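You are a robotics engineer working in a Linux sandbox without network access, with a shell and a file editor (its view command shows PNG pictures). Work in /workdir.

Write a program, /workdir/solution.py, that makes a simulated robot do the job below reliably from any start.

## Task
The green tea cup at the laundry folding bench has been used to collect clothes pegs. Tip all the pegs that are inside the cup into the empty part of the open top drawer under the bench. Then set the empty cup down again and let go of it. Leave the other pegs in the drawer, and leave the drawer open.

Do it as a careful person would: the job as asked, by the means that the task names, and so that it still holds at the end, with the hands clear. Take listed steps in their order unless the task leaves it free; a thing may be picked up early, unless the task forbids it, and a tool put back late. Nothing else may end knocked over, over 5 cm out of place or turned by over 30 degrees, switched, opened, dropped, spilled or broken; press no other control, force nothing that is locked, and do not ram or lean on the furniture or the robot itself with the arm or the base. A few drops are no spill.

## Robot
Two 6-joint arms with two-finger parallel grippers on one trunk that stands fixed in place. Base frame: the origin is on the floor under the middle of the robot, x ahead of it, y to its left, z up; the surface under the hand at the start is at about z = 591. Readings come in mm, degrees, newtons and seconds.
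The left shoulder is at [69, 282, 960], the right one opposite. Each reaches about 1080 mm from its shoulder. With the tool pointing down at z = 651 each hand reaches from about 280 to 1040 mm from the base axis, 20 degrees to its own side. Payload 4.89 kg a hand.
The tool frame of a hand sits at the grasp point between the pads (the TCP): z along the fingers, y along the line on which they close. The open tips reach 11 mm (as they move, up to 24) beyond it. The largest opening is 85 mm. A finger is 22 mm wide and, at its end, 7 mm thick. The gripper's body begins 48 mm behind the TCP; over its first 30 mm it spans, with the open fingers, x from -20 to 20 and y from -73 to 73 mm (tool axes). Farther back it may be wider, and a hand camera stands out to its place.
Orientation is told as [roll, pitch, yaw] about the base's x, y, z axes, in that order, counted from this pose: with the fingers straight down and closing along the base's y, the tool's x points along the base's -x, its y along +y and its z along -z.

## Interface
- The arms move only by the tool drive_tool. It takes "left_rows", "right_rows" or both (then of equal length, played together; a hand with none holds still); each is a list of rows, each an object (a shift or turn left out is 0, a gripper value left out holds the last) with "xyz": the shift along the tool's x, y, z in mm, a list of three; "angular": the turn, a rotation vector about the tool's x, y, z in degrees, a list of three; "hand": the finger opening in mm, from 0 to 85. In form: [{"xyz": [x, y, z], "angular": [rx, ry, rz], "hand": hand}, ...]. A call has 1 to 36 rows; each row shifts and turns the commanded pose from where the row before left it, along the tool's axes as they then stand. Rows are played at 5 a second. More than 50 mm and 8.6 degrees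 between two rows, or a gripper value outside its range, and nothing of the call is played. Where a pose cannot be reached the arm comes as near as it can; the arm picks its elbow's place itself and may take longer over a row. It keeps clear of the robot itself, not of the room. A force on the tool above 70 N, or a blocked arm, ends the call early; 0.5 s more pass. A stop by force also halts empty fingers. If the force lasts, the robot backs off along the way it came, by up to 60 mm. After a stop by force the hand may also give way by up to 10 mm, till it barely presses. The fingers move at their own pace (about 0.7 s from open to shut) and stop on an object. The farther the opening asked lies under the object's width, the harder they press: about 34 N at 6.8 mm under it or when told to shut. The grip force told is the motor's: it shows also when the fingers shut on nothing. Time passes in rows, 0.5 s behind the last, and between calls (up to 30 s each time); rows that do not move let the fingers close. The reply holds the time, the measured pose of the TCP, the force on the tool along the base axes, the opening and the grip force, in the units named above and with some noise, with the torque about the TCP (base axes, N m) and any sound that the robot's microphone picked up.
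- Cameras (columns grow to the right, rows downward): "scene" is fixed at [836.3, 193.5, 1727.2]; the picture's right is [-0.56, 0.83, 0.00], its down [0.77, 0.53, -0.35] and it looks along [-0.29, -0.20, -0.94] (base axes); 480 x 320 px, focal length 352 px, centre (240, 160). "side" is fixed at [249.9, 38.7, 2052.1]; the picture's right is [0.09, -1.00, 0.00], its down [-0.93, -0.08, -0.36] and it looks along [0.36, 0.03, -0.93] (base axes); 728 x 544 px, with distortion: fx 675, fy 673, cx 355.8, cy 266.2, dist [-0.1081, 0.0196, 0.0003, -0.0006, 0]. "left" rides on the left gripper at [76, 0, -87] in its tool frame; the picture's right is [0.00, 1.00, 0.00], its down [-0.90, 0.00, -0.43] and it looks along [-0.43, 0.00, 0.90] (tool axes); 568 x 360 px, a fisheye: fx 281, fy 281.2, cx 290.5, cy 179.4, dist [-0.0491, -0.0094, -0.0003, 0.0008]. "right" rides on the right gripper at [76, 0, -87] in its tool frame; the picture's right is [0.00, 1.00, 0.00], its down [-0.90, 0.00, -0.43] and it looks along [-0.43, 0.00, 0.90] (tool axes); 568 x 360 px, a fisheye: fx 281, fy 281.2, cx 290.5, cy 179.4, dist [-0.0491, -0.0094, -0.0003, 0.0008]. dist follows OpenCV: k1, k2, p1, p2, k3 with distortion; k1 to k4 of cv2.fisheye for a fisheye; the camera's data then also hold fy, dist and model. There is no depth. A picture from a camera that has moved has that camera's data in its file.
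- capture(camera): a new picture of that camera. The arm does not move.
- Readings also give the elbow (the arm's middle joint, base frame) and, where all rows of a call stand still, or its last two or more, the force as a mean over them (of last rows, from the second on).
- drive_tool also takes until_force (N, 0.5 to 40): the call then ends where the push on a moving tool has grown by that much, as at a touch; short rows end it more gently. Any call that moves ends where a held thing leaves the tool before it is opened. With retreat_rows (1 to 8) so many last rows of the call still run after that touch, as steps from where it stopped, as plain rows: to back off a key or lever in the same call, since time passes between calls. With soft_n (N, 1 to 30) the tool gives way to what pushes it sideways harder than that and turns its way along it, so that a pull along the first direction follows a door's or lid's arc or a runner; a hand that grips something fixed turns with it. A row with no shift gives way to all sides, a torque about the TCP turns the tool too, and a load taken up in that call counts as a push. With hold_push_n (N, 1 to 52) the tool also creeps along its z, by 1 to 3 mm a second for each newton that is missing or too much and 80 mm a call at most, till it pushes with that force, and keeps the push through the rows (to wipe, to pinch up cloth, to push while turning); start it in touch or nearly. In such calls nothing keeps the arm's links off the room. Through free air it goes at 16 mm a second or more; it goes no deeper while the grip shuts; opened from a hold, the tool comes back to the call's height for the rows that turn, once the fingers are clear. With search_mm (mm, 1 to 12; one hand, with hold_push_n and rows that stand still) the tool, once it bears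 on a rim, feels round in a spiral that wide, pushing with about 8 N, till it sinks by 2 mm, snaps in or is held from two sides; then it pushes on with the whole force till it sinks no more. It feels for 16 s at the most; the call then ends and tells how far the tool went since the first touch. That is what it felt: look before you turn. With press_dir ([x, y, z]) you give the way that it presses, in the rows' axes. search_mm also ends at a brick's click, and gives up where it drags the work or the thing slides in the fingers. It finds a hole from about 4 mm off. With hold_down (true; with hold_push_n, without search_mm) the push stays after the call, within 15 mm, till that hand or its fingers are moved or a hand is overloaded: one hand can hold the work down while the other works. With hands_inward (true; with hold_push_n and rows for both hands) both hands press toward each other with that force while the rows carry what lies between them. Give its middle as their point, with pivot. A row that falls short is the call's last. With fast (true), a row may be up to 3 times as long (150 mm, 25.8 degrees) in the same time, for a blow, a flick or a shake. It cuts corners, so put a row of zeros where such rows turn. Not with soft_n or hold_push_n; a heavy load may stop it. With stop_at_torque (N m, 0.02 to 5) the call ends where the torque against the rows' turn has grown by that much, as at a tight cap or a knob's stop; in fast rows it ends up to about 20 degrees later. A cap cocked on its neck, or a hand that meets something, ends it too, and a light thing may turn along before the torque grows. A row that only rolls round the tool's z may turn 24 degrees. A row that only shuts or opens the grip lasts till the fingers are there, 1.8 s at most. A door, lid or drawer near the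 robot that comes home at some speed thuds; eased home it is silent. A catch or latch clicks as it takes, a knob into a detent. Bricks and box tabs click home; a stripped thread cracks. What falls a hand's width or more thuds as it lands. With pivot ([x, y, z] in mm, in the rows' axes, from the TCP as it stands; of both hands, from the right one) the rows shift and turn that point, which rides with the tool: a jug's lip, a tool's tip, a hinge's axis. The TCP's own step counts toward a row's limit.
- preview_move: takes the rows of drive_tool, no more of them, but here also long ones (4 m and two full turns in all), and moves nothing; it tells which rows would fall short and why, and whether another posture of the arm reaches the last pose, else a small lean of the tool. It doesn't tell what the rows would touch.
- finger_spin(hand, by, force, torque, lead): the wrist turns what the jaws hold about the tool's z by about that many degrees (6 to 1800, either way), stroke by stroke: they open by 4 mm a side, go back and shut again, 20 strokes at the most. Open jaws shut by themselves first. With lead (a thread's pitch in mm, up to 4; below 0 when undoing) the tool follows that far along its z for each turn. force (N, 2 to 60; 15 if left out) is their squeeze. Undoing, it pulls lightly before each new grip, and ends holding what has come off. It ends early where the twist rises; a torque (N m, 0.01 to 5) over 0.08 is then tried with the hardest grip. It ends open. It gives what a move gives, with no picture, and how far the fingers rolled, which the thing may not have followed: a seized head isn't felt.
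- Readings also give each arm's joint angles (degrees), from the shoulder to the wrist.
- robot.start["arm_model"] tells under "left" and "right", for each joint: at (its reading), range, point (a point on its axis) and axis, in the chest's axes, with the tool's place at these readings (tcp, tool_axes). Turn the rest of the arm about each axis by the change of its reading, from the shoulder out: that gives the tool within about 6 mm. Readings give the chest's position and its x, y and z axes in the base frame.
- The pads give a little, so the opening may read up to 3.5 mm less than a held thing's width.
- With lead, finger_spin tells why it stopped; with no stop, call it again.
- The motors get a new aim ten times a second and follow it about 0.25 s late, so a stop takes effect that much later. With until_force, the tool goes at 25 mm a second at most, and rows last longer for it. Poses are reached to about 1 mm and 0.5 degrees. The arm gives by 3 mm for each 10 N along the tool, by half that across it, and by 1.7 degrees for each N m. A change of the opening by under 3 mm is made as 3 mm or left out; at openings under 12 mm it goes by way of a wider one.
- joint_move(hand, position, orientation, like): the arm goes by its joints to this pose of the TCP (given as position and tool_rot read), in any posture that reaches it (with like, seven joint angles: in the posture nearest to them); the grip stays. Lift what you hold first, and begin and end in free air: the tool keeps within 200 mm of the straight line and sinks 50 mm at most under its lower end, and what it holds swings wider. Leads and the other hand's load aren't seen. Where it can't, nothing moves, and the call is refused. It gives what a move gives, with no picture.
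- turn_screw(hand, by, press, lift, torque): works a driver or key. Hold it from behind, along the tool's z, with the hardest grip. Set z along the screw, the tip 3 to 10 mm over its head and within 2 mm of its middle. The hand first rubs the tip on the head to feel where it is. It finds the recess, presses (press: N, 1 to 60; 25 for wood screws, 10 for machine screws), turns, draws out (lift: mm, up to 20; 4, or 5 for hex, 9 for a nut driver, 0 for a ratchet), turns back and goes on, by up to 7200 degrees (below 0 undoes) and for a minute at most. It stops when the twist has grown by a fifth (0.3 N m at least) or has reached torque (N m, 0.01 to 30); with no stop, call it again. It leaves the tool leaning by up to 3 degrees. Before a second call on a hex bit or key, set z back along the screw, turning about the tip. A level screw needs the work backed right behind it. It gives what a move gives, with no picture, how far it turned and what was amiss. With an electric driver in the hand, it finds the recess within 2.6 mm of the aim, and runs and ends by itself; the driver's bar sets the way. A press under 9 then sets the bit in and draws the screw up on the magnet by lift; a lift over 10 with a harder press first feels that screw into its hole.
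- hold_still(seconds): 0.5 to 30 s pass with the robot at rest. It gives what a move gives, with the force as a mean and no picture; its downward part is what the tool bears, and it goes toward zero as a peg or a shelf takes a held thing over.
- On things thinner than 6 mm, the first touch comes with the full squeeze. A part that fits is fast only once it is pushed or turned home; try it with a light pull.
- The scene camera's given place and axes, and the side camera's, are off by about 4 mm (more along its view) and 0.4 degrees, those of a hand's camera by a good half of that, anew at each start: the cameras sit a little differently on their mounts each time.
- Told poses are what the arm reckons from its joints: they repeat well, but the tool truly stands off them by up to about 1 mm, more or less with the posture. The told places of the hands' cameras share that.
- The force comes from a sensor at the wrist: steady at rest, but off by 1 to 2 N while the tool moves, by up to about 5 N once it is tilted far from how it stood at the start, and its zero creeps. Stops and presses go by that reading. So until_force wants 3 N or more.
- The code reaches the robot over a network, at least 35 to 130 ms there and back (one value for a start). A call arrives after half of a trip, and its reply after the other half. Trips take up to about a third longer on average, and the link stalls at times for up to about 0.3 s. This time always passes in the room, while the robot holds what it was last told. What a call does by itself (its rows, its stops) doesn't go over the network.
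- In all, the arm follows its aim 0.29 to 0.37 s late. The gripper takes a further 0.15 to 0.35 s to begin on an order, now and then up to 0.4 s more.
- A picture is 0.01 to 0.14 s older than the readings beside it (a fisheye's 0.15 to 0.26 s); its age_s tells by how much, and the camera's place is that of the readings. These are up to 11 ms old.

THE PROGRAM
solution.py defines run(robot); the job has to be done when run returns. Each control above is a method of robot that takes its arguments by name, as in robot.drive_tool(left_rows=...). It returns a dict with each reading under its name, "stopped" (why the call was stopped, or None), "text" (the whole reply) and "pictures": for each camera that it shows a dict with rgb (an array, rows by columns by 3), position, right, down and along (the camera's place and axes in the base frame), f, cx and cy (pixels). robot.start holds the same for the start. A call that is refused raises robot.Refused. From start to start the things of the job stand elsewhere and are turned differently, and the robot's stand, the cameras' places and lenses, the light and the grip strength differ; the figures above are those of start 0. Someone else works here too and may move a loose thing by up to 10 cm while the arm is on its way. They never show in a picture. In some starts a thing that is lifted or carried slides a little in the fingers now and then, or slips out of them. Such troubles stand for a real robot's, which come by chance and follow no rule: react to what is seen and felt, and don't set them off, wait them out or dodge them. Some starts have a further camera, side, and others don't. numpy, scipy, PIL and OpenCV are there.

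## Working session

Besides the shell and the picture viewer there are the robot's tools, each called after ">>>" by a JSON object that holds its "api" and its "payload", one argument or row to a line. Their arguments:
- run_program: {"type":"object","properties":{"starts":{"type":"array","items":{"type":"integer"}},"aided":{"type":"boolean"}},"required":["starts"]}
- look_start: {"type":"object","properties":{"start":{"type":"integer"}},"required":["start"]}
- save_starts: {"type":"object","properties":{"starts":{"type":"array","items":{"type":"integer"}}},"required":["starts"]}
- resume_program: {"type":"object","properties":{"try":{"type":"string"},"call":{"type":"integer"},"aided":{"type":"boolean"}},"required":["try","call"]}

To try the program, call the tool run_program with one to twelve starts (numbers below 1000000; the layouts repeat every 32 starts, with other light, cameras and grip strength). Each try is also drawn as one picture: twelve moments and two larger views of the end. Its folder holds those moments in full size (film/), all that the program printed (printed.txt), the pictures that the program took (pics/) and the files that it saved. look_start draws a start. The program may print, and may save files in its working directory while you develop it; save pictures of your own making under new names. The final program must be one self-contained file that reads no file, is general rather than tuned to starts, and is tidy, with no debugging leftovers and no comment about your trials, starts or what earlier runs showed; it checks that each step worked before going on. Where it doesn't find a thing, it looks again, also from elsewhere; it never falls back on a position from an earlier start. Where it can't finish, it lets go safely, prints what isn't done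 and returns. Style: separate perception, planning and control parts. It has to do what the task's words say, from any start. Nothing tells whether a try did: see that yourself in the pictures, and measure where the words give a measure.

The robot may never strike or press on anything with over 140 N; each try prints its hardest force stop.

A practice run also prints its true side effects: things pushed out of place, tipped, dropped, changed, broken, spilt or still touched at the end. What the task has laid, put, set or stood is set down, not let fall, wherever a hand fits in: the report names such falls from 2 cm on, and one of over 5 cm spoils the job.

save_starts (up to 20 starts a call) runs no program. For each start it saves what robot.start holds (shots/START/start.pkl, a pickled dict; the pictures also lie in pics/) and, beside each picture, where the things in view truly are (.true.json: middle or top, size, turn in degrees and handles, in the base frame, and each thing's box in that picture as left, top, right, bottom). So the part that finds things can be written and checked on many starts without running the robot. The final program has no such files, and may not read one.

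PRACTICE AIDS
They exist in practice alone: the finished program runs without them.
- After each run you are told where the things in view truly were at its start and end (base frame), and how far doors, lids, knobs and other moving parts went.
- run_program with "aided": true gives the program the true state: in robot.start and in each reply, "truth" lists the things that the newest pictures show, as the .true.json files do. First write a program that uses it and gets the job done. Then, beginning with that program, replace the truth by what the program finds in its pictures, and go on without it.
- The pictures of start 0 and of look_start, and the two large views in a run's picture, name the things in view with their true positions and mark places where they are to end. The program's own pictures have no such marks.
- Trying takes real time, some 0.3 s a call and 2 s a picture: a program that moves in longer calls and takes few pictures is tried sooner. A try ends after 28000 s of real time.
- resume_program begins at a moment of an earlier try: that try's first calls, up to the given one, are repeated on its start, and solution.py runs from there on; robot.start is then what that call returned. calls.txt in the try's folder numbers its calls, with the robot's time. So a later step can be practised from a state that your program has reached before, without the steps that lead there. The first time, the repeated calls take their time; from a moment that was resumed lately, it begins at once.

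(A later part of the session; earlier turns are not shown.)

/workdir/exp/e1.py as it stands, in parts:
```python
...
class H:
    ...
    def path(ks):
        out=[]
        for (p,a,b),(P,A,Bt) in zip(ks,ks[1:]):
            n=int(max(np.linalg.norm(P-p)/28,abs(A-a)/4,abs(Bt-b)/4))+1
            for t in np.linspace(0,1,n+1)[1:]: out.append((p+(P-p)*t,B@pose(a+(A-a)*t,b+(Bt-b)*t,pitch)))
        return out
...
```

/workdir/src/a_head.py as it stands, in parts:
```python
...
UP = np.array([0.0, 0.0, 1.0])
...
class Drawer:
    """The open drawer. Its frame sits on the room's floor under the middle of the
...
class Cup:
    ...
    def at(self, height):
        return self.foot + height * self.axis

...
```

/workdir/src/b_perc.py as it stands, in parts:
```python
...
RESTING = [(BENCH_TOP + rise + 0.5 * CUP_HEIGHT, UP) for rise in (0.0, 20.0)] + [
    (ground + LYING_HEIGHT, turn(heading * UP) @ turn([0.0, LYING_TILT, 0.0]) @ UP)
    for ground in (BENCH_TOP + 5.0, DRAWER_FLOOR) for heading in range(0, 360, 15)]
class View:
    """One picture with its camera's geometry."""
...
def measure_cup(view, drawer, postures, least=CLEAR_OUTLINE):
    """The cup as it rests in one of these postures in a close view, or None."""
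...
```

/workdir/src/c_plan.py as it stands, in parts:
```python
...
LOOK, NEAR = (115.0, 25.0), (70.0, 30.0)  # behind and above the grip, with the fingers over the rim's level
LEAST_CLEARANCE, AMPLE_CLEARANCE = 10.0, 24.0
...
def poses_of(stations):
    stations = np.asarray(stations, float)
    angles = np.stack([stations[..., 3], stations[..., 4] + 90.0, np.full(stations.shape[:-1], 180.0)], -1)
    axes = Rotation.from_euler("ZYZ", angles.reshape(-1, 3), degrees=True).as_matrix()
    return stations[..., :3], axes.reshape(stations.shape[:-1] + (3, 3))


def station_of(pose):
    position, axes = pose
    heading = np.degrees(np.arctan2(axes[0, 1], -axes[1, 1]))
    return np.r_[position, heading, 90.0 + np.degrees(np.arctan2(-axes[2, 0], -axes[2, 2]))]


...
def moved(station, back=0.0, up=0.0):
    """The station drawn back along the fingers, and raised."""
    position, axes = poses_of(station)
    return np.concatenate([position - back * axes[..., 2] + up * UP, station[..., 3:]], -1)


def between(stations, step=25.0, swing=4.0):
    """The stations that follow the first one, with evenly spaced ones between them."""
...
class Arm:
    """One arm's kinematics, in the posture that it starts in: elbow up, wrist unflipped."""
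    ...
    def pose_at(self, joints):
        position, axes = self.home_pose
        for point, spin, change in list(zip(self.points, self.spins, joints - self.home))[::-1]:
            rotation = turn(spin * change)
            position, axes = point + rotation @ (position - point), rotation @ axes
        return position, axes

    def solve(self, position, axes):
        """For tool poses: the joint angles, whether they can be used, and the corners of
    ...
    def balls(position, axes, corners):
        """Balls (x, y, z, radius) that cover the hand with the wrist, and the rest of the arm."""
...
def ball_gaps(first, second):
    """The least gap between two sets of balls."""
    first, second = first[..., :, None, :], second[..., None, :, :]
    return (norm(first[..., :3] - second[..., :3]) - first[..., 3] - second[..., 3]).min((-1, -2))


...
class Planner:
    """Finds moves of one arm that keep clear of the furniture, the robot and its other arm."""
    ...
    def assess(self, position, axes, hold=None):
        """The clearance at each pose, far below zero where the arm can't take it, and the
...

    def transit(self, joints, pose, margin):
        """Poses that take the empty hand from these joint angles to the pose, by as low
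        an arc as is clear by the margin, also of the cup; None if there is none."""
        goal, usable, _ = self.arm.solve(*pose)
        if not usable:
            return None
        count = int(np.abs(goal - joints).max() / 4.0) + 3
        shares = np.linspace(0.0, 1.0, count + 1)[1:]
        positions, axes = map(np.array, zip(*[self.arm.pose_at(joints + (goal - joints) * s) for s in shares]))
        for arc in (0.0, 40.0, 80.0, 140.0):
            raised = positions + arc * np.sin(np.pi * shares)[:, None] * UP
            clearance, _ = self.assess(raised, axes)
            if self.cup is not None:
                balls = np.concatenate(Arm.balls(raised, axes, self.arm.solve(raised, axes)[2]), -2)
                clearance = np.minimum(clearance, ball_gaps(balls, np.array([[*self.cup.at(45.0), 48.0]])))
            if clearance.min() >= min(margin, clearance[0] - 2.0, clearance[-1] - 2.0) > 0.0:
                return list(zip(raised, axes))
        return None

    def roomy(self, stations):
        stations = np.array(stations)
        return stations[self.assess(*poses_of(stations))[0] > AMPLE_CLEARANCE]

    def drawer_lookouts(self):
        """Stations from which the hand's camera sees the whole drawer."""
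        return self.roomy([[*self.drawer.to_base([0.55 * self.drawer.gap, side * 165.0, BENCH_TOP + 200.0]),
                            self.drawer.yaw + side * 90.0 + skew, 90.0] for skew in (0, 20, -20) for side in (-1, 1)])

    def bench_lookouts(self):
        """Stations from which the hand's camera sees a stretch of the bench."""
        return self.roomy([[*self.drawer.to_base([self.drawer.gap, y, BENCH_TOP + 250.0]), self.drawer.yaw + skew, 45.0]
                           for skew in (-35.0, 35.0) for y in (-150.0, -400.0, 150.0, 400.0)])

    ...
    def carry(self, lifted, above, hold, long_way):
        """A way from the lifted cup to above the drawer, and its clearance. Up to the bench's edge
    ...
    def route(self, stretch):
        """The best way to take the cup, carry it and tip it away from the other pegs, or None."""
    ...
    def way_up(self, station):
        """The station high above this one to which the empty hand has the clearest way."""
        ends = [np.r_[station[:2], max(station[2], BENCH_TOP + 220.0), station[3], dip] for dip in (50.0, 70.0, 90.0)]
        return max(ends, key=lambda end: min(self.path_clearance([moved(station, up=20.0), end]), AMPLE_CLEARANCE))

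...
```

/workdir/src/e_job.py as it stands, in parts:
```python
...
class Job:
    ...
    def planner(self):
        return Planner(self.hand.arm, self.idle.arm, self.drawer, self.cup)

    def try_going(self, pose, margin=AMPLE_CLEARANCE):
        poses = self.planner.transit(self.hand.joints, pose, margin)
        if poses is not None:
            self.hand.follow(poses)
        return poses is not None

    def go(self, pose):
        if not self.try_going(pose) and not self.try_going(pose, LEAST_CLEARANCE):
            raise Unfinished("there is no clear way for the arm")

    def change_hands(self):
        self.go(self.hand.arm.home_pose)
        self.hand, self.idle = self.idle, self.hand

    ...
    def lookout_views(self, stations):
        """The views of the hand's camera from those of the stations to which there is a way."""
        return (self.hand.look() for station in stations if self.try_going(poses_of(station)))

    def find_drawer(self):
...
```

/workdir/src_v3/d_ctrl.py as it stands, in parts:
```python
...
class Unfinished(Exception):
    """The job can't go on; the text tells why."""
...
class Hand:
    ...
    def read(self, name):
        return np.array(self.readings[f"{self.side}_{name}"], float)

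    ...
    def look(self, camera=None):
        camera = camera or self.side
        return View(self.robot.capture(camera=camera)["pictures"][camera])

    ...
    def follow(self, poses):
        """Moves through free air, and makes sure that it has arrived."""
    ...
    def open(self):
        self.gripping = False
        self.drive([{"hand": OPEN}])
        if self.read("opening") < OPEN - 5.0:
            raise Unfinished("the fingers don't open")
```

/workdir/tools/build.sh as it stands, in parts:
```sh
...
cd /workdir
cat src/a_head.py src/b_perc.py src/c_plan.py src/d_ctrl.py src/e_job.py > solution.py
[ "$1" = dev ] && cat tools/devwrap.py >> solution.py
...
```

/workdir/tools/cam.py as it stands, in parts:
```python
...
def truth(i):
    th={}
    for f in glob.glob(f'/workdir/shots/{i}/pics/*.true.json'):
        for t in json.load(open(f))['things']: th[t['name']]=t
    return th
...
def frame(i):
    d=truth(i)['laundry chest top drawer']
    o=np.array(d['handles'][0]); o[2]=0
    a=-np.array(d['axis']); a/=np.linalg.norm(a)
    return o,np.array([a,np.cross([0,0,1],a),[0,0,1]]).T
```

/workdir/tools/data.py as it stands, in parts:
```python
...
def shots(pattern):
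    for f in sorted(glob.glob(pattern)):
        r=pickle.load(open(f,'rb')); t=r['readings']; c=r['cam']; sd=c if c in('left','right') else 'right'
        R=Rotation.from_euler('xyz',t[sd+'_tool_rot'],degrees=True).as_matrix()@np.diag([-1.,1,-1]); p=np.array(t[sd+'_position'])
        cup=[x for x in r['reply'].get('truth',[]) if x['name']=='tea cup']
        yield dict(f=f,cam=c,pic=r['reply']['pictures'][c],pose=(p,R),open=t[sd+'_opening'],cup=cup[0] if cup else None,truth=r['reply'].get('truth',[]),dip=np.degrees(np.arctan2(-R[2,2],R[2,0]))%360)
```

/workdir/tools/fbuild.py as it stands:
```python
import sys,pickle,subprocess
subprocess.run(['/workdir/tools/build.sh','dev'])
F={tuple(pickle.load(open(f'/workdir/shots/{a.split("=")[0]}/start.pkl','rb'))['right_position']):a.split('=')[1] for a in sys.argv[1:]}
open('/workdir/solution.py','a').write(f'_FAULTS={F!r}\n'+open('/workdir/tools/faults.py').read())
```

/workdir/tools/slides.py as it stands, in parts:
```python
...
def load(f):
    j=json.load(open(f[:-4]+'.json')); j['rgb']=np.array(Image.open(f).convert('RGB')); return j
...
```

>>> {"api": "run_program", "payload": {
  "starts": [3,22,14,15,16,19],
  "aided": true
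}}

```text
start 3: the program ran to its end; ended at 103 s after 43 calls; force stops 0; side effects: none; picture: runs/025_start3/film.png
truly, at the start (base frame, mm): tea cup middle [906.0, -40.0, 911.0], turned 177.0 degrees; laundry chest top drawer middle [535.0, 25.0, 644.0], slid to 300.0 (shut 0.0, open 420.0); clothes peg middle [916.0, -34.0, 908.0], turned -171.0 degrees; clothes peg middle [920.0, -33.0, 907.0], turned -171.0 degrees; hand towel middle [729.0, 303.0, 853.0], its own corners [[705.0, 561.0, 854.0], [483.0, 358.0, 853.0], [751.0, 57.0, 854.0], [974.0, 261.0, 854.0]], 100% lying open; clothes peg jaw middle [907.0, -35.0, 911.0], turned to 5.7 degrees (shut 0.0, open 17.0); clothes peg jaw middle [912.0, -34.0, 910.0], turned to 5.8 degrees (shut 0.0, open 17.0)
truly, at the end (base frame, mm): tea cup middle [908.0, -37.0, 911.0], turned -168.0 degrees; laundry chest top drawer middle [535.0, 25.0, 644.0], slid to 300.0 (shut 0.0, open 420.0); clothes peg middle [586.0, -140.0, 602.0], turned -131.0 degrees; clothes peg middle [587.0, -139.0, 605.0], turned 47.0 degrees; hand towel middle [729.0, 303.0, 853.0], its own corners [[705.0, 561.0, 854.0], [483.0, 358.0, 853.0], [751.0, 57.0, 854.0], [974.0, 261.0, 854.0]], 100% lying open
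truly, parts that move: laundry chest top drawer slides from 0 (shut) to 420 (open) mm: 300 at the start, 300 to 300 on the way, 300 at the end; clothes peg jaw turns from 0 (shut) to 17 (open) degrees: 5.7 at the start, 5.7 to 5.7 on the way, 5.7 at the end; clothes peg jaw turns from 0 (shut) to 17 (open) degrees: 5.8 at the start, 5.8 to 5.8 on the way, 5.8 at the end; clothes peg jaw turns from 0 (shut) to 17 (open) degrees: -0 at the start, -0 to -0 on the way, -0 at the end; clothes peg jaw turns from 0 (shut) to 17 (open) degrees: 5.6 at the start, 5.6 to 5.6 on the way, 5.6 at the end; clothes peg jaw turns from 0 (shut) to 17 (open) degrees: 5.7 at the start, 5.7 to 5.7 on the way, 5.7 at the end; clothes peg jaw turns from 0 (shut) to 17 (open) degrees: 5.6 at the start, 5.6 to 5.6 on the way, 5.6 at the end; clothes peg jaw turns from 0 (shut) to 17 (open) degrees: 5.7 at the start, 5.7 to 5.7 on the way, 5.7 at the end
FAULT sliplift
Done: the pegs are in the drawer and the empty cup stands on the bench.
grip grip 21/46 20/47 23/49 empty 23/47 empty 25/43 103.1

start 22: the program ran to its end; ended at 181 s after 59 calls; force stops 0; side effects: none; picture: runs/025_start22/film.png
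truly, at the start (base frame, mm): tea cup middle [967.0, -54.0, 911.0], turned -11.0 degrees; laundry chest top drawer middle [535.0, -45.0, 644.0], slid to 300.0 (shut 0.0, open 420.0); clothes peg middle [977.0, -56.0, 908.0], turned 71.0 degrees; clothes peg middle [975.0, -61.0, 908.0], turned 71.0 degrees; hand towel middle [729.0, 233.0, 853.0], its own corners [[705.0, 490.0, 854.0], [483.0, 287.0, 853.0], [751.0, -14.0, 854.0], [974.0, 190.0, 854.0]], 100% lying open
truly, at the end (base frame, mm): tea cup middle [968.0, -56.0, 911.0], turned -138.0 degrees; laundry chest top drawer middle [535.0, -45.0, 644.0], slid to 300.0 (shut 0.0, open 420.0); clothes peg middle [793.0, 58.0, 861.0], turned -7.0 degrees; clothes peg middle [790.0, 59.0, 861.0], turned -6.0 degrees; hand towel middle [729.0, 233.0, 853.0], its own corners [[705.0, 490.0, 854.0], [483.0, 287.0, 853.0], [751.0, -14.0, 854.0], [974.0, 190.0, 854.0]], 100% lying open; clothes peg jaw middle [798.0, 58.0, 861.0], turned to 5.7 degrees (shut 0.0, open 17.0); clothes peg jaw middle [802.0, 57.0, 861.0], turned to 5.5 degrees (shut 0.0, open 17.0)
truly, parts that move: laundry chest top drawer slides from 0 (shut) to 420 (open) mm: 300 at the start, 300 to 300 on the way, 300 at the end; clothes peg jaw turns from 0 (shut) to 17 (open) degrees: 5.7 at the start, 5.7 to 5.7 on the way, 5.7 at the end; clothes peg jaw turns from 0 (shut) to 17 (open) degrees: 5.6 at the start, 5.6 to 5.6 on the way, 5.6 at the end; iron heat dial turns from 0 (shut) to 270 (open) degrees: 0 at the start, 0 to 0 on the way, 0 at the end; clothes peg jaw turns from 0 (shut) to 17 (open) degrees: 5.7 at the start, 5.7 to 5.7 on the way, 5.7 at the end; clothes peg jaw turns from 0 (shut) to 17 (open) degrees: 5.6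 at the start, 5.6 to 5.6 on the way, 5.6 at the end; clothes peg jaw turns from 0 (shut) to 17 (open) degrees: 5.7 at the start, 5.7 to 5.7 on the way, 5.7 at the end; clothes peg jaw turns from 0 (shut) to 17 (open) degrees: 5.5 at the start, 5.5 to 5.5 on the way, 5.5 at the end
FAULT drop0.6
Not done: no tipped peg is seen in the empty part of the drawer. The cup was seen empty. It was seen standing.
grip rescue rescue grip 25/49 25/53 empty 30/48 empty 29/43 180.6

start 14: the program ran to its end; ended at 100 s after 42 calls; force stops 0; side effects: none; picture: runs/025_start14/film.png
truly, at the start (base frame, mm): tea cup middle [1030.0, -25.0, 911.0], turned 164.0 degrees; laundry chest top drawer middle [570.0, -10.0, 644.0], slid to 300.0 (shut 0.0, open 420.0); clothes peg middle [1037.0, -14.0, 908.0], turned -150.0 degrees; clothes peg middle [1041.0, -12.0, 908.0], turned -150.0 degrees; hand towel middle [764.0, 268.0, 853.0], its own corners [[740.0, 526.0, 854.0], [518.0, 322.0, 853.0], [787.0, 22.0, 854.0], [1009.0, 225.0, 854.0]], 100% lying open
truly, at the end (base frame, mm): tea cup middle [940.0, -38.0, 911.0], turned 168.0 degrees; laundry chest top drawer middle [570.0, -10.0, 644.0], slid to 300.0 (shut 0.0, open 420.0); clothes peg middle [635.0, -132.0, 596.0], turned -84.0 degrees; clothes peg middle [635.0, -127.0, 596.0], turned -82.0 degrees; hand towel middle [764.0, 268.0, 853.0], its own corners [[740.0, 526.0, 854.0], [518.0, 322.0, 853.0], [787.0, 22.0, 854.0], [1009.0, 225.0, 854.0]], 100% lying open
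truly, parts that move: laundry chest top drawer slides from 0 (shut) to 420 (open) mm: 300 at the start, 300 to 300 on the way, 300 at the end; clothes peg jaw turns from 0 (shut) to 17 (open) degrees: 5.6 at the start, 5.6 to 5.6 on the way, 5.6 at the end; clothes peg jaw turns from 0 (shut) to 17 (open) degrees: 5.7 at the start, 5.7 to 5.7 on the way, 5.7 at the end; iron heat dial turns from 0 (shut) to 270 (open) degrees: 0 at the start, 0 to 0 on the way, 0 at the end; clothes peg jaw turns from 0 (shut) to 17 (open) degrees: 5.6 at the start, 5.6 to 5.6 on the way, 5.6 at the end; clothes peg jaw turns from 0 (shut) to 17 (open) degrees: 5.7 at the start, 5.7 to 5.7 on the way, 5.7 at the end; clothes peg jaw turns from 0 (shut) to 17 (open) degrees: 5.6 at the start, 5.6 to 5.6 on the way, 5.6 at the end; clothes peg jaw turns from 0 (shut) to 17 (open) degrees: 5.7 at the start, 5.7 to 5.7 on the way, 5.7 at the end
FAULT drop0.55
Done: the pegs are in the drawer and the empty cup stands on the bench.
grip grip 23/45 22/45 22/47 empty 22/45 empty 28/39 99.4

start 15: the program ran to its end; ended at 32 s after 14 calls; force stops 0; side effects: none; picture: runs/025_start15/film.png
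truly, at the start (base frame, mm): tea cup middle [981.0, -27.0, 911.0], turned -135.0 degrees; laundry chest top drawer middle [570.0, -10.0, 644.0], slid to 300.0 (shut 0.0, open 420.0); clothes peg middle [973.0, -25.0, 908.0], turned -77.0 degrees; hand towel middle [764.0, 268.0, 853.0], its own corners [[740.0, 526.0, 854.0], [518.0, 322.0, 853.0], [787.0, 22.0, 854.0], [1009.0, 225.0, 854.0]], 100% lying open
truly, at the end (base frame, mm): tea cup middle [873.0, -31.0, 889.0], turned -136.0 degrees; laundry chest top drawer middle [570.0, -10.0, 644.0], slid to 300.0 (shut 0.0, open 420.0); clothes peg middle [872.0, -30.0, 886.0], turned -147.0 degrees; clothes peg middle [875.0, -28.0, 889.0], turned -147.0 degrees; clothes peg jaw middle [869.0, -32.0, 884.0], turned to 5.8 degrees (shut 0.0, open 17.0); clothes peg jaw middle [866.0, -34.0, 881.0], turned to 5.7 degrees (shut 0.0, open 17.0); hand towel middle [764.0, 268.0, 853.0], its own corners [[740.0, 526.0, 854.0], [518.0, 322.0, 853.0], [787.0, 22.0, 854.0], [1009.0, 225.0, 854.0]], 100% lying open; handkerchief middle [1157.0, -156.0, 873.0], its own corners [[1348.0, -148.0, 873.0], [1158.0, 29.0, 874.0], [976.0, -161.0, 873.0], [1167.0, -338.0, 874.0]], 100% lying open; ironing pad middle [1160.0, -156.0, 861.0], turned 135.0 degrees
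truly, parts that move: laundry chest top drawer slides from 0 (shut) to 420 (open) mm: 300 at the start, 300 to 300 on the way, 300 at the end; clothes peg jaw turns from 0 (shut) to 17 (open) degrees: 5.6 at the start, 5.6 to 5.6 on the way, 5.6 at the end; clothes peg jaw turns from 0 (shut) to 17 (open) degrees: 5.7 at the start, 5.7 to 5.7 on the way, 5.7 at the end; clothes peg jaw turns from 0 (shut) to 17 (open) degrees: 5.7 at the start, 5.7 to 5.7 on the way, 5.7 at the end; clothes peg jaw turns from 0 (shut) to 17 (open) degrees: 5.6 at the start, 5.6 to 5.6 on the way, 5.6 at the end; clothes peg jaw turns from 0 (shut) to 17 (open) degrees: 5.7 at the start, 5.7 to 5.7 on the way, 5.7 at the end; clothes peg jaw turns from 0 (shut) to 17 (open) degrees: 5.6 at the start, 5.6 to 5.6 on the way, 5.6 at the end; clothes peg jaw turns from 0 (shut) to 17 (open) degrees: 5.6 at the start, 5.6 to 5.6 on the way, 5.6 at the end
FAULT drop0.75
Not done: there is no clear way for the arm. The pegs may still be in the cup. It was seen standing.
grip 31.8

start 16: the program ran to its end; ended at 122 s after 47 calls; force stops 0; side effects: none; picture: runs/025_start16/film.png
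truly, at the start (base frame, mm): tea cup middle [945.0, -62.0, 911.0], turned -51.0 degrees; laundry chest top drawer middle [570.0, -10.0, 644.0], slid to 300.0 (shut 0.0, open 420.0); hand towel middle [764.0, 268.0, 853.0], its own corners [[740.0, 526.0, 854.0], [518.0, 322.0, 853.0], [787.0, 22.0, 854.0], [1009.0, 225.0, 854.0]], 100% lying open
truly, at the end (base frame, mm): tea cup middle [945.0, -65.0, 911.0], turned -172.0 degrees; laundry chest top drawer middle [570.0, -10.0, 644.0], slid to 300.0 (shut 0.0, open 420.0); clothes peg middle [694.0, 73.0, 855.0], turned 56.0 degrees; clothes peg middle [692.0, 69.0, 856.0], turned 57.0 degrees; clothes peg jaw middle [696.0, 77.0, 856.0], turned to 5.7 degrees (shut 0.0, open 17.0); clothes peg jaw middle [699.0, 80.0, 855.0], turned to 5.6 degrees (shut 0.0, open 17.0); hand towel middle [764.0, 268.0, 853.0], its own corners [[740.0, 526.0, 854.0], [518.0, 322.0, 853.0], [787.0, 22.0, 854.0], [1009.0, 225.0, 854.0]], 100% lying open
truly, parts that move: laundry chest top drawer slides from 0 (shut) to 420 (open) mm: 300 at the start, 300 to 300 on the way, 300 at the end; clothes peg jaw turns from 0 (shut) to 17 (open) degrees: 5.6 at the start, 5.6 to 5.6 on the way, 5.6 at the end; clothes peg jaw turns from 0 (shut) to 17 (open) degrees: 5.7 at the start, 5.7 to 5.7 on the way, 5.7 at the end; clothes peg jaw turns from 0 (shut) to 17 (open) degrees: 5.6 at the start, 5.6 to 5.6 on the way, 5.6 at the end; clothes peg jaw turns from 0 (shut) to 17 (open) degrees: 5.7 at the start, 5.7 to 5.7 on the way, 5.7 at the end; clothes peg jaw turns from 0 (shut) to 17 (open) degrees: 5.6 at the start, 5.6 to 5.6 on the way, 5.6 at the end; clothes peg jaw turns from 0 (shut) to 17 (open) degrees: 5.7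 at the start, 5.7 to 5.7 on the way, 5.7 at the end; clothes peg jaw turns from 0 (shut) to 17 (open) degrees: 5.6 at the start, 5.6 to 5.6 on the way, 5.6 at the end
FAULT drop0.8
Not done: no tipped peg is seen in the empty part of the drawer. The cup was seen empty. It was seen standing.
grip rescue rescue grip 24/45 24/47 empty 23/45 empty 25/46 121.6

start 19: the program ran to its end; ended at 99 s after 41 calls; force stops 0; side effects: none; picture: runs/025_start19/film.png
truly, at the start (base frame, mm): tea cup middle [957.0, -66.0, 911.0], turned -116.0 degrees; laundry chest top drawer middle [605.0, 25.0, 644.0], slid to 300.0 (shut 0.0, open 420.0); clothes peg middle [954.0, -56.0, 909.0], turned -98.0 degrees; clothes peg middle [954.0, -51.0, 907.0], turned -98.0 degrees; hand towel middle [800.0, 303.0, 853.0], its own corners [[776.0, 561.0, 854.0], [553.0, 358.0, 853.0], [822.0, 57.0, 854.0], [1044.0, 261.0, 854.0]], 100% lying open
truly, at the end (base frame, mm): tea cup middle [934.0, -65.0, 911.0], turned -122.0 degrees; laundry chest top drawer middle [605.0, 25.0, 644.0], slid to 300.0 (shut 0.0, open 420.0); clothes peg middle [671.0, -82.0, 596.0], turned -128.0 degrees; clothes peg middle [674.0, -78.0, 596.0], turned -124.0 degrees; hand towel middle [800.0, 303.0, 853.0], its own corners [[776.0, 561.0, 854.0], [553.0, 358.0, 853.0], [822.0, 57.0, 854.0], [1044.0, 261.0, 854.0]], 100% lying open
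truly, parts that move: laundry chest top drawer slides from 0 (shut) to 420 (open) mm: 300 at the start, 300 to 300 on the way, 300 at the end; clothes peg jaw turns from 0 (shut) to 17 (open) degrees: 5.6 at the start, 5.6 to 5.6 on the way, 5.6 at the end; clothes peg jaw turns from 0 (shut) to 17 (open) degrees: 5.7 at the start, 5.7 to 5.7 on the way, 5.7 at the end; clothes peg jaw turns from 0 (shut) to 17 (open) degrees: -0 at the start, -0 to -0 on the way, -0 at the end; clothes peg jaw turns from 0 (shut) to 17 (open) degrees: 5.6 at the start, 5.6 to 5.6 on the way, 5.6 at the end; clothes peg jaw turns from 0 (shut) to 17 (open) degrees: 5.6 at the start, 5.6 to 5.6 on the way, 5.6 at the end; clothes peg jaw turns from 0 (shut) to 17 (open) degrees: 5.7 at the start, 5.7 to 5.7 on the way, 5.7 at the end; clothes peg jaw turns from 0 (shut) to 17 (open) degrees: 5.7 at the start, 5.7 to 5.7 on the way, 5.7 at the end
FAULT drop0.65
Done: the pegs are in the drawer and the empty cup stands on the bench.
grip grip 18/46 17/46 22/47 empty 22/46 empty 23/46 98.4
```

```bash
cd /workdir && tail -7 runs/025_start15/log.txt | cut -c1-200; cat > tools/t53.py <<'EOF'
import sys,pickle; sys.path.insert(0,'tools'); import data
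exec(open('src/a_head.py').read()+open('src/b_perc.py').read()+open('src/c_plan.py').read())
np.set_printoptions(precision=0,suppress=True,linewidth=250)
def setup(r):
    s=pickle.load(open(r+'/start.pkl','rb')); L=[l for l in open(r+'/log.txt') if l.startswith('fit_drawer')][-1].split()
    return Arm(s,'right'),Arm(s,'left'),Drawer(*map(float,L[1:5])),list(data.shots(r+'/0*_right.pkl'))[-1]
A,O,d,sh=setup('runs/025_start15'); cup=measure_cup(View(sh['pic']),d,RESTING); P=Planner(A,O,d,cup); r=P.route((-272,3))
print(cup.middle,station_of(sh['pose']),r.grip); joints=A.solve(*sh['pose'])[0]; pose=poses_of(moved(r.grip,*LOOK)); goal=A.solve(*pose)[0]; print(joints,goal)
shares=np.linspace(0,1,21)[1:]; pos,ax=map(np.array,zip(*[A.pose_at(joints+(goal-joints)*s) for s in shares]))
for arc in (0,40,80,140):
    p=pos+arc*np.sin(np.pi*shares)[:,None]*UP
    print(arc,P.assess(p,ax)[0], ball_gaps(np.concatenate(Arm.balls(p,ax,A.solve(p,ax)[2]),-2),np.array([[*cup.at(45.),48.]])).min())
print(pos[:,2])
st=station_of(sh['pose']); print(P.assess(*poses_of(between([st,moved(r.grip,*LOOK)])))[0])
EOF
OMP_NUM_THREADS=1 python3 tools/t53.py
```

```text
  [11] drive_tool t=28.7 8 right [807.3, -47.2, 953.2] F [-1.6, -3.1, -0.3] open 84.8 0.1  
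  [12] drive_tool t=29.5 1 right [807.5, -47.2, 953.2] F [-1.9, -2.8, -0.3] open 84.8 0.1  
  [13] drive_tool t=31.8 8 right [807.5, -47.0, 1069.9] F [-1.7, -1.6, -0.1] open 84.8 0.1  
  [14] capture right [([873.0, -31.0, 889.0], 0)]
search_cup [874.5 -29.3 889. ] [  0.   0. 100.]
fit_cup [877.4 -29.3 878.4] [  0.   0. 100.] [83.]
route pitch 24.0 grip [875.9 -28.8 885.4 -20.   24. ] carry 3 tip [599.6 -90.4 976.8 -35.1  86. ] 7 clear 22
[877. -29. 878.] [ 808.  -47. 1070.  -22.   50.] [876. -29. 885. -20.  24.]
[  25.   38.   65.  133.  118. -141.] [  34.   52.   76.  181.  138. -151.]
0 [64. 63. 59. 51. 43. 36. 29. 22. 16. 12.  7.  2. -1. -1. -0.  2.  2.  4.  9. 15.] 68.24065464336147
40 [ 64.  63.  62.  58.  51.  43.  35.  27.  20.  13.   7.   1.  -4.  -7. -10.  -9.  -3.  -0.   6.  15.] 69.71855852519232
80 [ 64.  63.  62.  61.  58.  52.  46.  40.  34.  25.  15.   6.  -2.  -7. -12. -14. -12.  -2.   3.  15.] 69.71855852519232
140 [ 64.  63.  62.  61.  60.  59.  56.  51.  46.  41.  36.  27.  17.   4.  -8. -14. -16. -12.  -0.  15.] 69.71855852519232
[1064. 1058. 1052. 1046. 1040. 1034. 1028. 1023. 1017. 1011. 1006. 1000.  995.  989.  984.  979.  973.  968.  962.  957.]
[60. 37. 19.  7.  1.  5. 15.]
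```

```bash
cd /workdir && python3 - <<'EOF'
p='src/c_plan.py'; s=open(p).read()
s=s.replace('''    def transit(self, joints, pose, margin):''','''    def transit(self, joints, pose, margin=AMPLE_CLEARANCE):''')
s=s.replace('''    def roomy(self, stations):''','''    def way_to(self, joints, pose):
        """A transit to the pose, if need be by way of a lookout or with less margin; None if there is none."""
        for margin in (AMPLE_CLEARANCE, LEAST_CLEARANCE):
            poses = self.transit(joints, pose, margin)
            if poses:
                return poses
            for via in map(poses_of, [*self.drawer_lookouts(), *self.bench_lookouts()]):
                first, second = self.transit(joints, via), self.transit(self.arm.solve(*via)[0], pose, margin)
                if first and second:
                    return first + second
        return None

    def roomy(self, stations):''')
open(p,'w').write(s)
p='src/e_job.py'; s=open(p).read()
old=s[s.index("    def try_going("):s.index("    def change_hands(")]
s=s.replace(old,'''    def go(self, pose):
        poses = self.planner.way_to(self.hand.joints, pose)
        if poses is None:
            raise Unfinished("there is no clear way for the arm")
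        self.hand.follow(poses)

''')
s=s.replace('''        return (self.hand.look() for station in stations if self.try_going(poses_of(station)))
''','''        for station in stations:
            poses = self.planner.transit(self.hand.joints, poses_of(station))
            if poses:
                self.hand.follow(poses)
                yield self.hand.look()
''')
open(p,'w').write(s)
EOF
cat > tools/t54.py <<'EOF'
# a cup that has landed upright along the carry: is there a route, and a way to it?
import sys,time,os,pickle; sys.path.insert(0,'tools'); sys.path.insert(0,'/workdir')
from cam import load,truth,frame
exec(open('src/a_head.py').read()+open('src/b_perc.py').read()+open('src/c_plan.py').read())
for i in map(int,sys.argv[1:]):
    s=load(i); o,B=frame(i); p=o+28*B[:,0]; d=Drawer(p[0],p[1],np.degrees(np.arctan2(B[1,0],B[0,0])),274.)
    cup=Cup(np.array(truth(i)['tea cup']['centre'])-39*UP,UP); A,O=Arm(s,'right'),Arm(s,'left')
    P0=Planner(A,O,d,cup); r=P0.route((-272,5)); line='%2d'%i
    for share in (0.4,0.7,1.0):
        st=r.carry[0]+share*(r.carry[1]-r.carry[0]); up=P0.way_up(r.carry[1]); line+=' '
        for z in (840.,850.):
            c=Cup(np.r_[st[:2],z],UP); P=Planner(A,O,d,c); q=P.route((-272,5))
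            if q is None: line+='R'; continue
            j=A.solve(*poses_of(up))[0]; g=poses_of(moved(q.grip,*LOOK))
            a='#' if P.transit(j,g) else 'v' if P.way_to(j,g) else 'W'
            line+=a if P.way_to(A.solve(*g)[0],poses_of(moved(q.grip,*NEAR))) else 'N'
    print(line,end=' |',flush=True)
EOF
time (OMP_NUM_THREADS=1 python3 tools/t54.py $(seq 0 15) > /tmp/a.txt & OMP_NUM_THREADS=1 python3 tools/t54.py $(seq 16 31) > /tmp/b.txt; wait); cat /tmp/a.txt /tmp/b.txt
```

```text
 0 ## ## ## | 1 ## ## ## | 2 ## ## ## | 3 ## ## ## | 4 ## ## ## | 5 ## ## ## | 6 ## ## ## | 7 ## v# #v | 8 ## ## ## | 9 ## ## ## |10 ## ## ## |11 ## vv ## |12 ## ## ## |13 ## ## ## |14 ## ## ## |15 ## Wv ## |16 ## ## ## |17 ## ## ## |18 ## ## ## |19 ## ## ## |20 ## ## ## |21 ## ## ## |22 ## vv ## |23 vv vv ## |24 ## ## ## |25 ## ## ## |26 ## ## ## |27 ## ## ## |28 ## ## ## |29 ## ## ## |30 ## ## ## |31 ## ## ## |
real	2m37.173s
user	5m5.451s
sys	0m2.059s
```

```bash
cd /workdir && grep -n "way_to\|try_going\|def transit" src/*.py && sed -n 20,48p src/e_job.py && python3 tools/fbuild.py 15=drop0.75 23=drop0.7 11=drop0.7 2=pegs 20=stuck 27=nocup
```

```text
src/c_plan.py:212:    def transit(self, joints, pose, margin=AMPLE_CLEARANCE):
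src/c_plan.py:231:    def way_to(self, joints, pose):
src/e_job.py:24:        poses = self.planner.way_to(self.hand.joints, pose)
    def planner(self):
        return Planner(self.hand.arm, self.idle.arm, self.drawer, self.cup)

    def go(self, pose):
        poses = self.planner.way_to(self.hand.joints, pose)
        if poses is None:
            raise Unfinished("there is no clear way for the arm")
        self.hand.follow(poses)

    def change_hands(self):
        self.go(self.hand.arm.home_pose)
        self.hand, self.idle = self.idle, self.hand

    # Looking

    def room_views(self):
        """The views of the start, and then others from the hands raised and turned."""
        yield [View(picture) for picture in self.robot.start["pictures"].values()]
        for spin, hand in itertools.product((60.0, -60.0), (self.hand, self.idle)):
            position, axes = hand.pose
            hand.follow([(position + 60.0 * UP, turn(spin * UP) @ axes)])
            views = [hand.look(), hand.look("scene")]
            hand.follow([(position, axes)])
            yield views

    def lookout_views(self, stations):
        """The views of the hand's camera from those of the stations to which there is a way."""
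        for station in stations:
            poses = self.planner.transit(self.hand.joints, poses_of(station))
1288 solution.py
```

>>> {"api": "run_program", "payload": {
  "starts": [15,23,11,2,20,27],
  "aided": true
}}

```text
start 15: the program ran to its end; ended at 30 s after 14 calls; force stops 0; side effects: none; picture: runs/026_start15/film.png
truly, at the start (base frame, mm): tea cup middle [981.0, -27.0, 911.0], turned -135.0 degrees; laundry chest top drawer middle [570.0, -10.0, 644.0], slid to 300.0 (shut 0.0, open 420.0); clothes peg middle [973.0, -25.0, 908.0], turned -77.0 degrees; hand towel middle [764.0, 268.0, 853.0], its own corners [[740.0, 526.0, 854.0], [518.0, 322.0, 853.0], [787.0, 22.0, 854.0], [1009.0, 225.0, 854.0]], 100% lying open
truly, at the end (base frame, mm): tea cup middle [883.0, -35.0, 889.0], turned -141.0 degrees; laundry chest top drawer middle [570.0, -10.0, 644.0], slid to 300.0 (shut 0.0, open 420.0); clothes peg middle [883.0, -33.0, 880.0], turned -107.0 degrees; clothes peg middle [885.0, -29.0, 880.0], turned -105.0 degrees; clothes peg jaw middle [881.0, -42.0, 880.0], turned to 5.6 degrees (shut 0.0, open 17.0); clothes peg jaw middle [883.0, -38.0, 881.0], turned to 5.7 degrees (shut 0.0, open 17.0); hand towel middle [764.0, 268.0, 853.0], its own corners [[740.0, 526.0, 854.0], [518.0, 322.0, 853.0], [787.0, 22.0, 854.0], [1009.0, 225.0, 854.0]], 100% lying open; handkerchief middle [1157.0, -156.0, 873.0], its own corners [[1348.0, -148.0, 873.0], [1158.0, 29.0, 874.0], [976.0, -161.0, 873.0], [1167.0, -338.0, 874.0]], 100% lying open; ironing pad middle [1160.0, -156.0, 861.0], turned 135.0 degrees
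truly, parts that move: laundry chest top drawer slides from 0 (shut) to 420 (open) mm: 300 at the start, 300 to 300 on the way, 300 at the end; clothes peg jaw turns from 0 (shut) to 17 (open) degrees: 5.6 at the start, 5.6 to 5.6 on the way, 5.6 at the end; clothes peg jaw turns from 0 (shut) to 17 (open) degrees: 5.7 at the start, 5.7 to 5.7 on the way, 5.7 at the end; clothes peg jaw turns from 0 (shut) to 17 (open) degrees: 5.7 at the start, 5.7 to 5.7 on the way, 5.7 at the end; clothes peg jaw turns from 0 (shut) to 17 (open) degrees: 5.6 at the start, 5.6 to 5.6 on the way, 5.6 at the end; clothes peg jaw turns from 0 (shut) to 17 (open) degrees: 5.7 at the start, 5.7 to 5.7 on the way, 5.7 at the end; clothes peg jaw turns from 0 (shut) to 17 (open) degrees: 5.6 at the start, 5.6 to 5.6 on the way, 5.6 at the end; clothes peg jaw turns from 0 (shut) to 17 (open) degrees: 5.6 at the start, 5.6 to 5.6 on the way, 5.6 at the end
FAULT drop0.75
Not done: neither arm has a clear way to take the cup and tip it. The pegs may still be in the cup. It was seen standing.
grip 30.2

start 23: the program ran to its end; ended at 197 s after 91 calls; force stops 0; side effects: none; picture: runs/026_start23/film.png
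truly, at the start (base frame, mm): tea cup middle [887.0, -120.0, 911.0], turned 49.0 degrees; laundry chest top drawer middle [535.0, -45.0, 644.0], slid to 300.0 (shut 0.0, open 420.0); clothes peg middle [887.0, -131.0, 908.0], turned 61.0 degrees; clothes peg middle [884.0, -136.0, 907.0], turned 61.0 degrees; hand towel middle [729.0, 233.0, 853.0], its own corners [[705.0, 490.0, 854.0], [483.0, 287.0, 853.0], [751.0, -14.0, 854.0], [974.0, 190.0, 854.0]], 100% lying open
truly, at the end (base frame, mm): tea cup middle [873.0, -115.0, 911.0], turned 58.0 degrees; laundry chest top drawer middle [535.0, -45.0, 644.0], slid to 300.0 (shut 0.0, open 420.0); clothes peg middle [593.0, -163.0, 596.0], turned 75.0 degrees; clothes peg middle [593.0, -168.0, 596.0], turned 71.0 degrees; hand towel middle [729.0, 233.0, 853.0], its own corners [[705.0, 490.0, 854.0], [483.0, 287.0, 853.0], [751.0, -14.0, 854.0], [974.0, 190.0, 854.0]], 100% lying open
truly, parts that move: laundry chest top drawer slides from 0 (shut) to 420 (open) mm: 300 at the start, 300 to 300 on the way, 300 at the end; clothes peg jaw turns from 0 (shut) to 17 (open) degrees: 5.7 at the start, 5.7 to 5.7 on the way, 5.7 at the end; clothes peg jaw turns from 0 (shut) to 17 (open) degrees: 5.6 at the start, 5.6 to 5.6 on the way, 5.6 at the end; clothes peg jaw turns from 0 (shut) to 17 (open) degrees: 5.7 at the start, 5.7 to 5.7 on the way, 5.7 at the end; clothes peg jaw turns from 0 (shut) to 17 (open) degrees: 5.6 at the start, 5.6 to 5.6 on the way, 5.6 at the end; clothes peg jaw turns from 0 (shut) to 17 (open) degrees: 5.7 at the start, 5.7 to 5.7 on the way, 5.7 at the end; clothes peg jaw turns from 0 (shut) to 17 (open) degrees: 5.6 at the start, 5.6 to 5.6 on the way, 5.6 at the end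; clothes peg jaw turns from 0 (shut) to 17 (open) degrees: 5.7 at the start, 5.7 to 5.7 on the way, 5.7 at the end
FAULT drop0.7
Done: the pegs are in the drawer and the empty cup stands on the bench.
grip grip 17/68 REGRIP grip 29/88 REGRIP grip 21/47 16/61 REGRIP 15/62 grip 22/47 25/47 25/47 empty 29/46 empty 29/46 196.7

start 11: the program ran to its end; ended at 62 s after 27 calls; force stops 0; side effects: yunomi tipped; picture: runs/026_start11/film.png
truly, at the start (base frame, mm): tea cup middle [955.0, -11.0, 911.0], turned 93.0 degrees; laundry chest top drawer middle [535.0, 25.0, 644.0], slid to 300.0 (shut 0.0, open 420.0); clothes peg middle [960.0, -12.0, 908.0], turned 111.0 degrees; clothes peg middle [962.0, -16.0, 908.0], turned 111.0 degrees; hand towel middle [729.0, 303.0, 853.0], its own corners [[705.0, 561.0, 854.0], [483.0, 358.0, 853.0], [751.0, 57.0, 854.0], [974.0, 261.0, 854.0]], 100% lying open
truly, at the end (base frame, mm): tea cup middle [779.0, 29.0, 881.0], turned 63.0 degrees; laundry chest top drawer middle [535.0, 25.0, 644.0], slid to 300.0 (shut 0.0, open 420.0); clothes peg middle [771.0, 36.0, 860.0], turned -115.0 degrees; clothes peg middle [773.0, 40.0, 860.0], turned -116.0 degrees; clothes peg jaw middle [767.0, 28.0, 860.0], turned to 5.5 degrees (shut 0.0, open 17.0); clothes peg jaw middle [768.0, 33.0, 860.0], turned to 5.7 degrees (shut 0.0, open 17.0); hand towel middle [729.0, 303.0, 853.0], its own corners [[705.0, 561.0, 854.0], [483.0, 358.0, 853.0], [748.0, 62.0, 852.0], [974.0, 261.0, 854.0]], 100% lying open; handkerchief middle [1122.0, -120.0, 873.0], its own corners [[1313.0, -112.0, 873.0], [1122.0, 64.0, 874.0], [941.0, -126.0, 873.0], [1132.0, -303.0, 874.0]], 100% lying open; ironing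 pad middle [1124.0, -120.0, 861.0], turned 135.0 degrees; clothes peg jaw middle [561.0, 71.0, 596.0], turned to -0.0 degrees (shut 0.0, open 17.0)
truly, parts that move: laundry chest top drawer slides from 0 (shut) to 420 (open) mm: 300 at the start, 300 to 300 on the way, 300 at the end; clothes peg jaw turns from 0 (shut) to 17 (open) degrees: 5.7 at the start, 5.7 to 5.7 on the way, 5.7 at the end; clothes peg jaw turns from 0 (shut) to 17 (open) degrees: 5.8 at the start, 5.8 to 5.8 on the way, 5.8 at the end; clothes peg jaw turns from 0 (shut) to 17 (open) degrees: 5.7 at the start, 5.7 to 5.7 on the way, 5.7 at the end; clothes peg jaw turns from 0 (shut) to 17 (open) degrees: 5.6 at the start, 5.6 to 5.6 on the way, 5.6 at the end; clothes peg jaw turns from 0 (shut) to 17 (open) degrees: 5.7 at the start, 5.7 to 5.7 on the way, 5.7 at the end; clothes peg jaw turns from 0 (shut) to 17 (open) degrees: 5.6 at the start, 5.6 to 5.6 on the way, 5.6 at the end; clothes peg jaw turns from 0 (shut) to 17 (open) degrees: 5.5 at the start, 5.5 to 5.5 on the way, 5.5 at the end
FAULT drop0.7
Not done: the arm fell short of a pose. The pegs may still be in the cup. It wasn't seen standing at the end.
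grip rescue rescue grip 61.9

start 2: the program ran to its end; ended at 101 s after 36 calls; force stops 0; side effects: none; picture: runs/026_start2/film.png
truly, at the start (base frame, mm): tea cup middle [957.0, -75.0, 911.0], turned -157.0 degrees; laundry chest top drawer middle [570.0, -10.0, 644.0], slid to 300.0 (shut 0.0, open 420.0); clothes peg middle [961.0, -65.0, 909.0], turned -138.0 degrees; clothes peg middle [965.0, -61.0, 907.0], turned -138.0 degrees; hand towel middle [764.0, 268.0, 853.0], its own corners [[740.0, 526.0, 854.0], [518.0, 322.0, 853.0], [787.0, 22.0, 854.0], [1009.0, 225.0, 854.0]], 100% lying open
truly, at the end (base frame, mm): tea cup middle [960.0, -76.0, 911.0], turned -158.0 degrees; laundry chest top drawer middle [570.0, -10.0, 644.0], slid to 300.0 (shut 0.0, open 420.0); clothes peg middle [657.0, -138.0, 596.0], turned -159.0 degrees; clothes peg middle [662.0, -137.0, 596.0], turned -157.0 degrees; hand towel middle [764.0, 268.0, 853.0], its own corners [[740.0, 526.0, 854.0], [518.0, 322.0, 853.0], [787.0, 22.0, 854.0], [1009.0, 225.0, 854.0]], 100% lying open
truly, parts that move: laundry chest top drawer slides from 0 (shut) to 420 (open) mm: 300 at the start, 300 to 300 on the way, 300 at the end; clothes peg jaw turns from 0 (shut) to 17 (open) degrees: 5.6 at the start, 5.6 to 5.6 on the way, 5.6 at the end; clothes peg jaw turns from 0 (shut) to 17 (open) degrees: 5.7 at the start, 5.7 to 5.7 on the way, 5.7 at the end; clothes peg jaw turns from 0 (shut) to 17 (open) degrees: 5.6 at the start, 5.6 to 5.6 on the way, 5.6 at the end; clothes peg jaw turns from 0 (shut) to 17 (open) degrees: 5.7 at the start, 5.7 to 5.7 on the way, 5.7 at the end; clothes peg jaw turns from 0 (shut) to 17 (open) degrees: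 5.6 at the start, 5.6 to 5.6 on the way, 5.6 at the end; clothes peg jaw turns from 0 (shut) to 17 (open) degrees: 5.7 at the start, 5.7 to 5.7 on the way, 5.7 at the end; clothes peg jaw turns from 0 (shut) to 17 (open) degrees: 5.7 at the start, 5.7 to 5.7 on the way, 5.7 at the end
FAULT pegs
Done: the pegs are in the drawer and the empty cup stands on the bench.
grip 22/46 22/47 22/48 22/47 22/48 empty 22/47 empty 22/46 100.6

start 20: the program ran to its end; ended at 69 s after 25 calls; force stops 0; side effects: none; picture: runs/026_start20/film.png
truly, at the start (base frame, mm): tea cup middle [1006.0, -4.0, 911.0], turned -69.0 degrees; laundry chest top drawer middle [605.0, 25.0, 644.0], slid to 300.0 (shut 0.0, open 420.0); clothes peg middle [1003.0, -13.0, 908.0], turned -20.0 degrees; clothes peg middle [998.0, -10.0, 908.0], turned -22.0 degrees; hand towel middle [800.0, 303.0, 853.0], its own corners [[776.0, 561.0, 854.0], [553.0, 358.0, 853.0], [822.0, 57.0, 854.0], [1044.0, 261.0, 854.0]], 100% lying open
truly, at the end (base frame, mm): tea cup middle [1008.0, -4.0, 911.0], turned -80.0 degrees; laundry chest top drawer middle [605.0, 25.0, 644.0], slid to 300.0 (shut 0.0, open 420.0); clothes peg middle [740.0, -105.0, 596.0], turned -35.0 degrees; clothes peg middle [739.0, -104.0, 593.0], turned -36.0 degrees; hand towel middle [800.0, 303.0, 853.0], its own corners [[776.0, 561.0, 854.0], [553.0, 358.0, 853.0], [822.0, 57.0, 854.0], [1044.0, 261.0, 854.0]], 100% lying open; handkerchief middle [1193.0, -120.0, 873.0], its own corners [[1384.0, -112.0, 873.0], [1193.0, 64.0, 874.0], [1012.0, -126.0, 873.0], [1202.0, -303.0, 874.0]], 100% lying open; ironing pad middle [1195.0, -120.0, 861.0], turned 135.0 degrees; clothes peg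 jaw middle [740.0, -104.0, 602.0], turned to 5.7 degrees (shut 0.0, open 17.0)
truly, parts that move: laundry chest top drawer slides from 0 (shut) to 420 (open) mm: 300 at the start, 300 to 300 on the way, 300 at the end; clothes peg jaw turns from 0 (shut) to 17 (open) degrees: 5.7 at the start, 5.7 to 5.7 on the way, 5.7 at the end; clothes peg jaw turns from 0 (shut) to 17 (open) degrees: 5.6 at the start, 5.6 to 5.6 on the way, 5.6 at the end; clothes peg jaw turns from 0 (shut) to 17 (open) degrees: 5.7 at the start, 5.7 to 5.7 on the way, 5.7 at the end; clothes peg jaw turns from 0 (shut) to 17 (open) degrees: 5.6 at the start, 5.6 to 5.6 on the way, 5.6 at the end; clothes peg jaw turns from 0 (shut) to 17 (open) degrees: 5.7 at the start, 5.7 to 5.7 on the way, 5.7 at the end; clothes peg jaw turns from 0 (shut) to 17 (open) degrees: 5.6 at the start, 5.6 to 5.6 on the way, 5.6 at the end; clothes peg jaw turns from 0 (shut) to 17 (open) degrees: 5.7 at the start, 5.7 to 5.7 on the way, 5.7 at the end
FAULT stuck
Not done: injected. The pegs may still be in the cup. It wasn't seen standing at the end.
grip 27/46 26/45 26/41 69.3

start 27: the program ran to its end; ended at 73 s after 26 calls; force stops 0; side effects: yunomi tipped; picture: runs/026_start27/film.png
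truly, at the start (base frame, mm): tea cup middle [985.0, -80.0, 911.0], turned -58.0 degrees; laundry chest top drawer middle [570.0, -10.0, 644.0], slid to 300.0 (shut 0.0, open 420.0); clothes peg middle [971.0, -84.0, 908.0], turned -44.0 degrees; hand towel middle [764.0, 268.0, 853.0], its own corners [[740.0, 526.0, 854.0], [518.0, 322.0, 853.0], [787.0, 22.0, 854.0], [1009.0, 225.0, 854.0]], 100% lying open
truly, at the end (base frame, mm): tea cup middle [676.0, -225.0, 621.0], turned 68.0 degrees; laundry chest top drawer middle [570.0, -10.0, 644.0], slid to 300.1 (shut 0.0, open 420.0); clothes peg middle [627.0, -164.0, 596.0], turned -152.0 degrees; clothes peg middle [632.0, -162.0, 596.0], turned -156.0 degrees; hand towel middle [764.0, 268.0, 853.0], its own corners [[740.0, 526.0, 854.0], [518.0, 322.0, 853.0], [787.0, 22.0, 854.0], [1009.0, 225.0, 854.0]], 100% lying open
truly, parts that move: laundry chest top drawer slides from 0 (shut) to 420 (open) mm: 300 at the start, 300 to 300.1 on the way, 300.1 at the end; clothes peg jaw turns from 0 (shut) to 17 (open) degrees: 5.7 at the start, 5.7 to 5.7 on the way, 5.7 at the end; clothes peg jaw turns from 0 (shut) to 17 (open) degrees: 5.6 at the start, 5.6 to 5.6 on the way, 5.6 at the end; clothes peg jaw turns from 0 (shut) to 17 (open) degrees: 5.7 at the start, 5.7 to 5.7 on the way, 5.7 at the end; clothes peg jaw turns from 0 (shut) to 17 (open) degrees: 5.6 at the start, 5.6 to 5.6 on the way, 5.6 at the end; clothes peg jaw turns from 0 (shut) to 17 (open) degrees: 5.7 at the start, 5.7 to 6 on the way, 6 at the end; clothes peg jaw turns from 0 (shut) to 17 (open) degrees: 5.6 at the start, 5.6 to 5.9 on the way, 5.9 at the end; clothes peg jaw turns from 0 (shut) to 17 (open) degrees: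 5.7 at the start, 5.7 to 5.7 on the way, 5.7 at the end
FAULT nocup
Not done: the cup lies on its side, and there is no clear way to take it. The pegs may still be in the cup. It wasn't seen standing at the end.
grip 26/46 norescue 72.3
```

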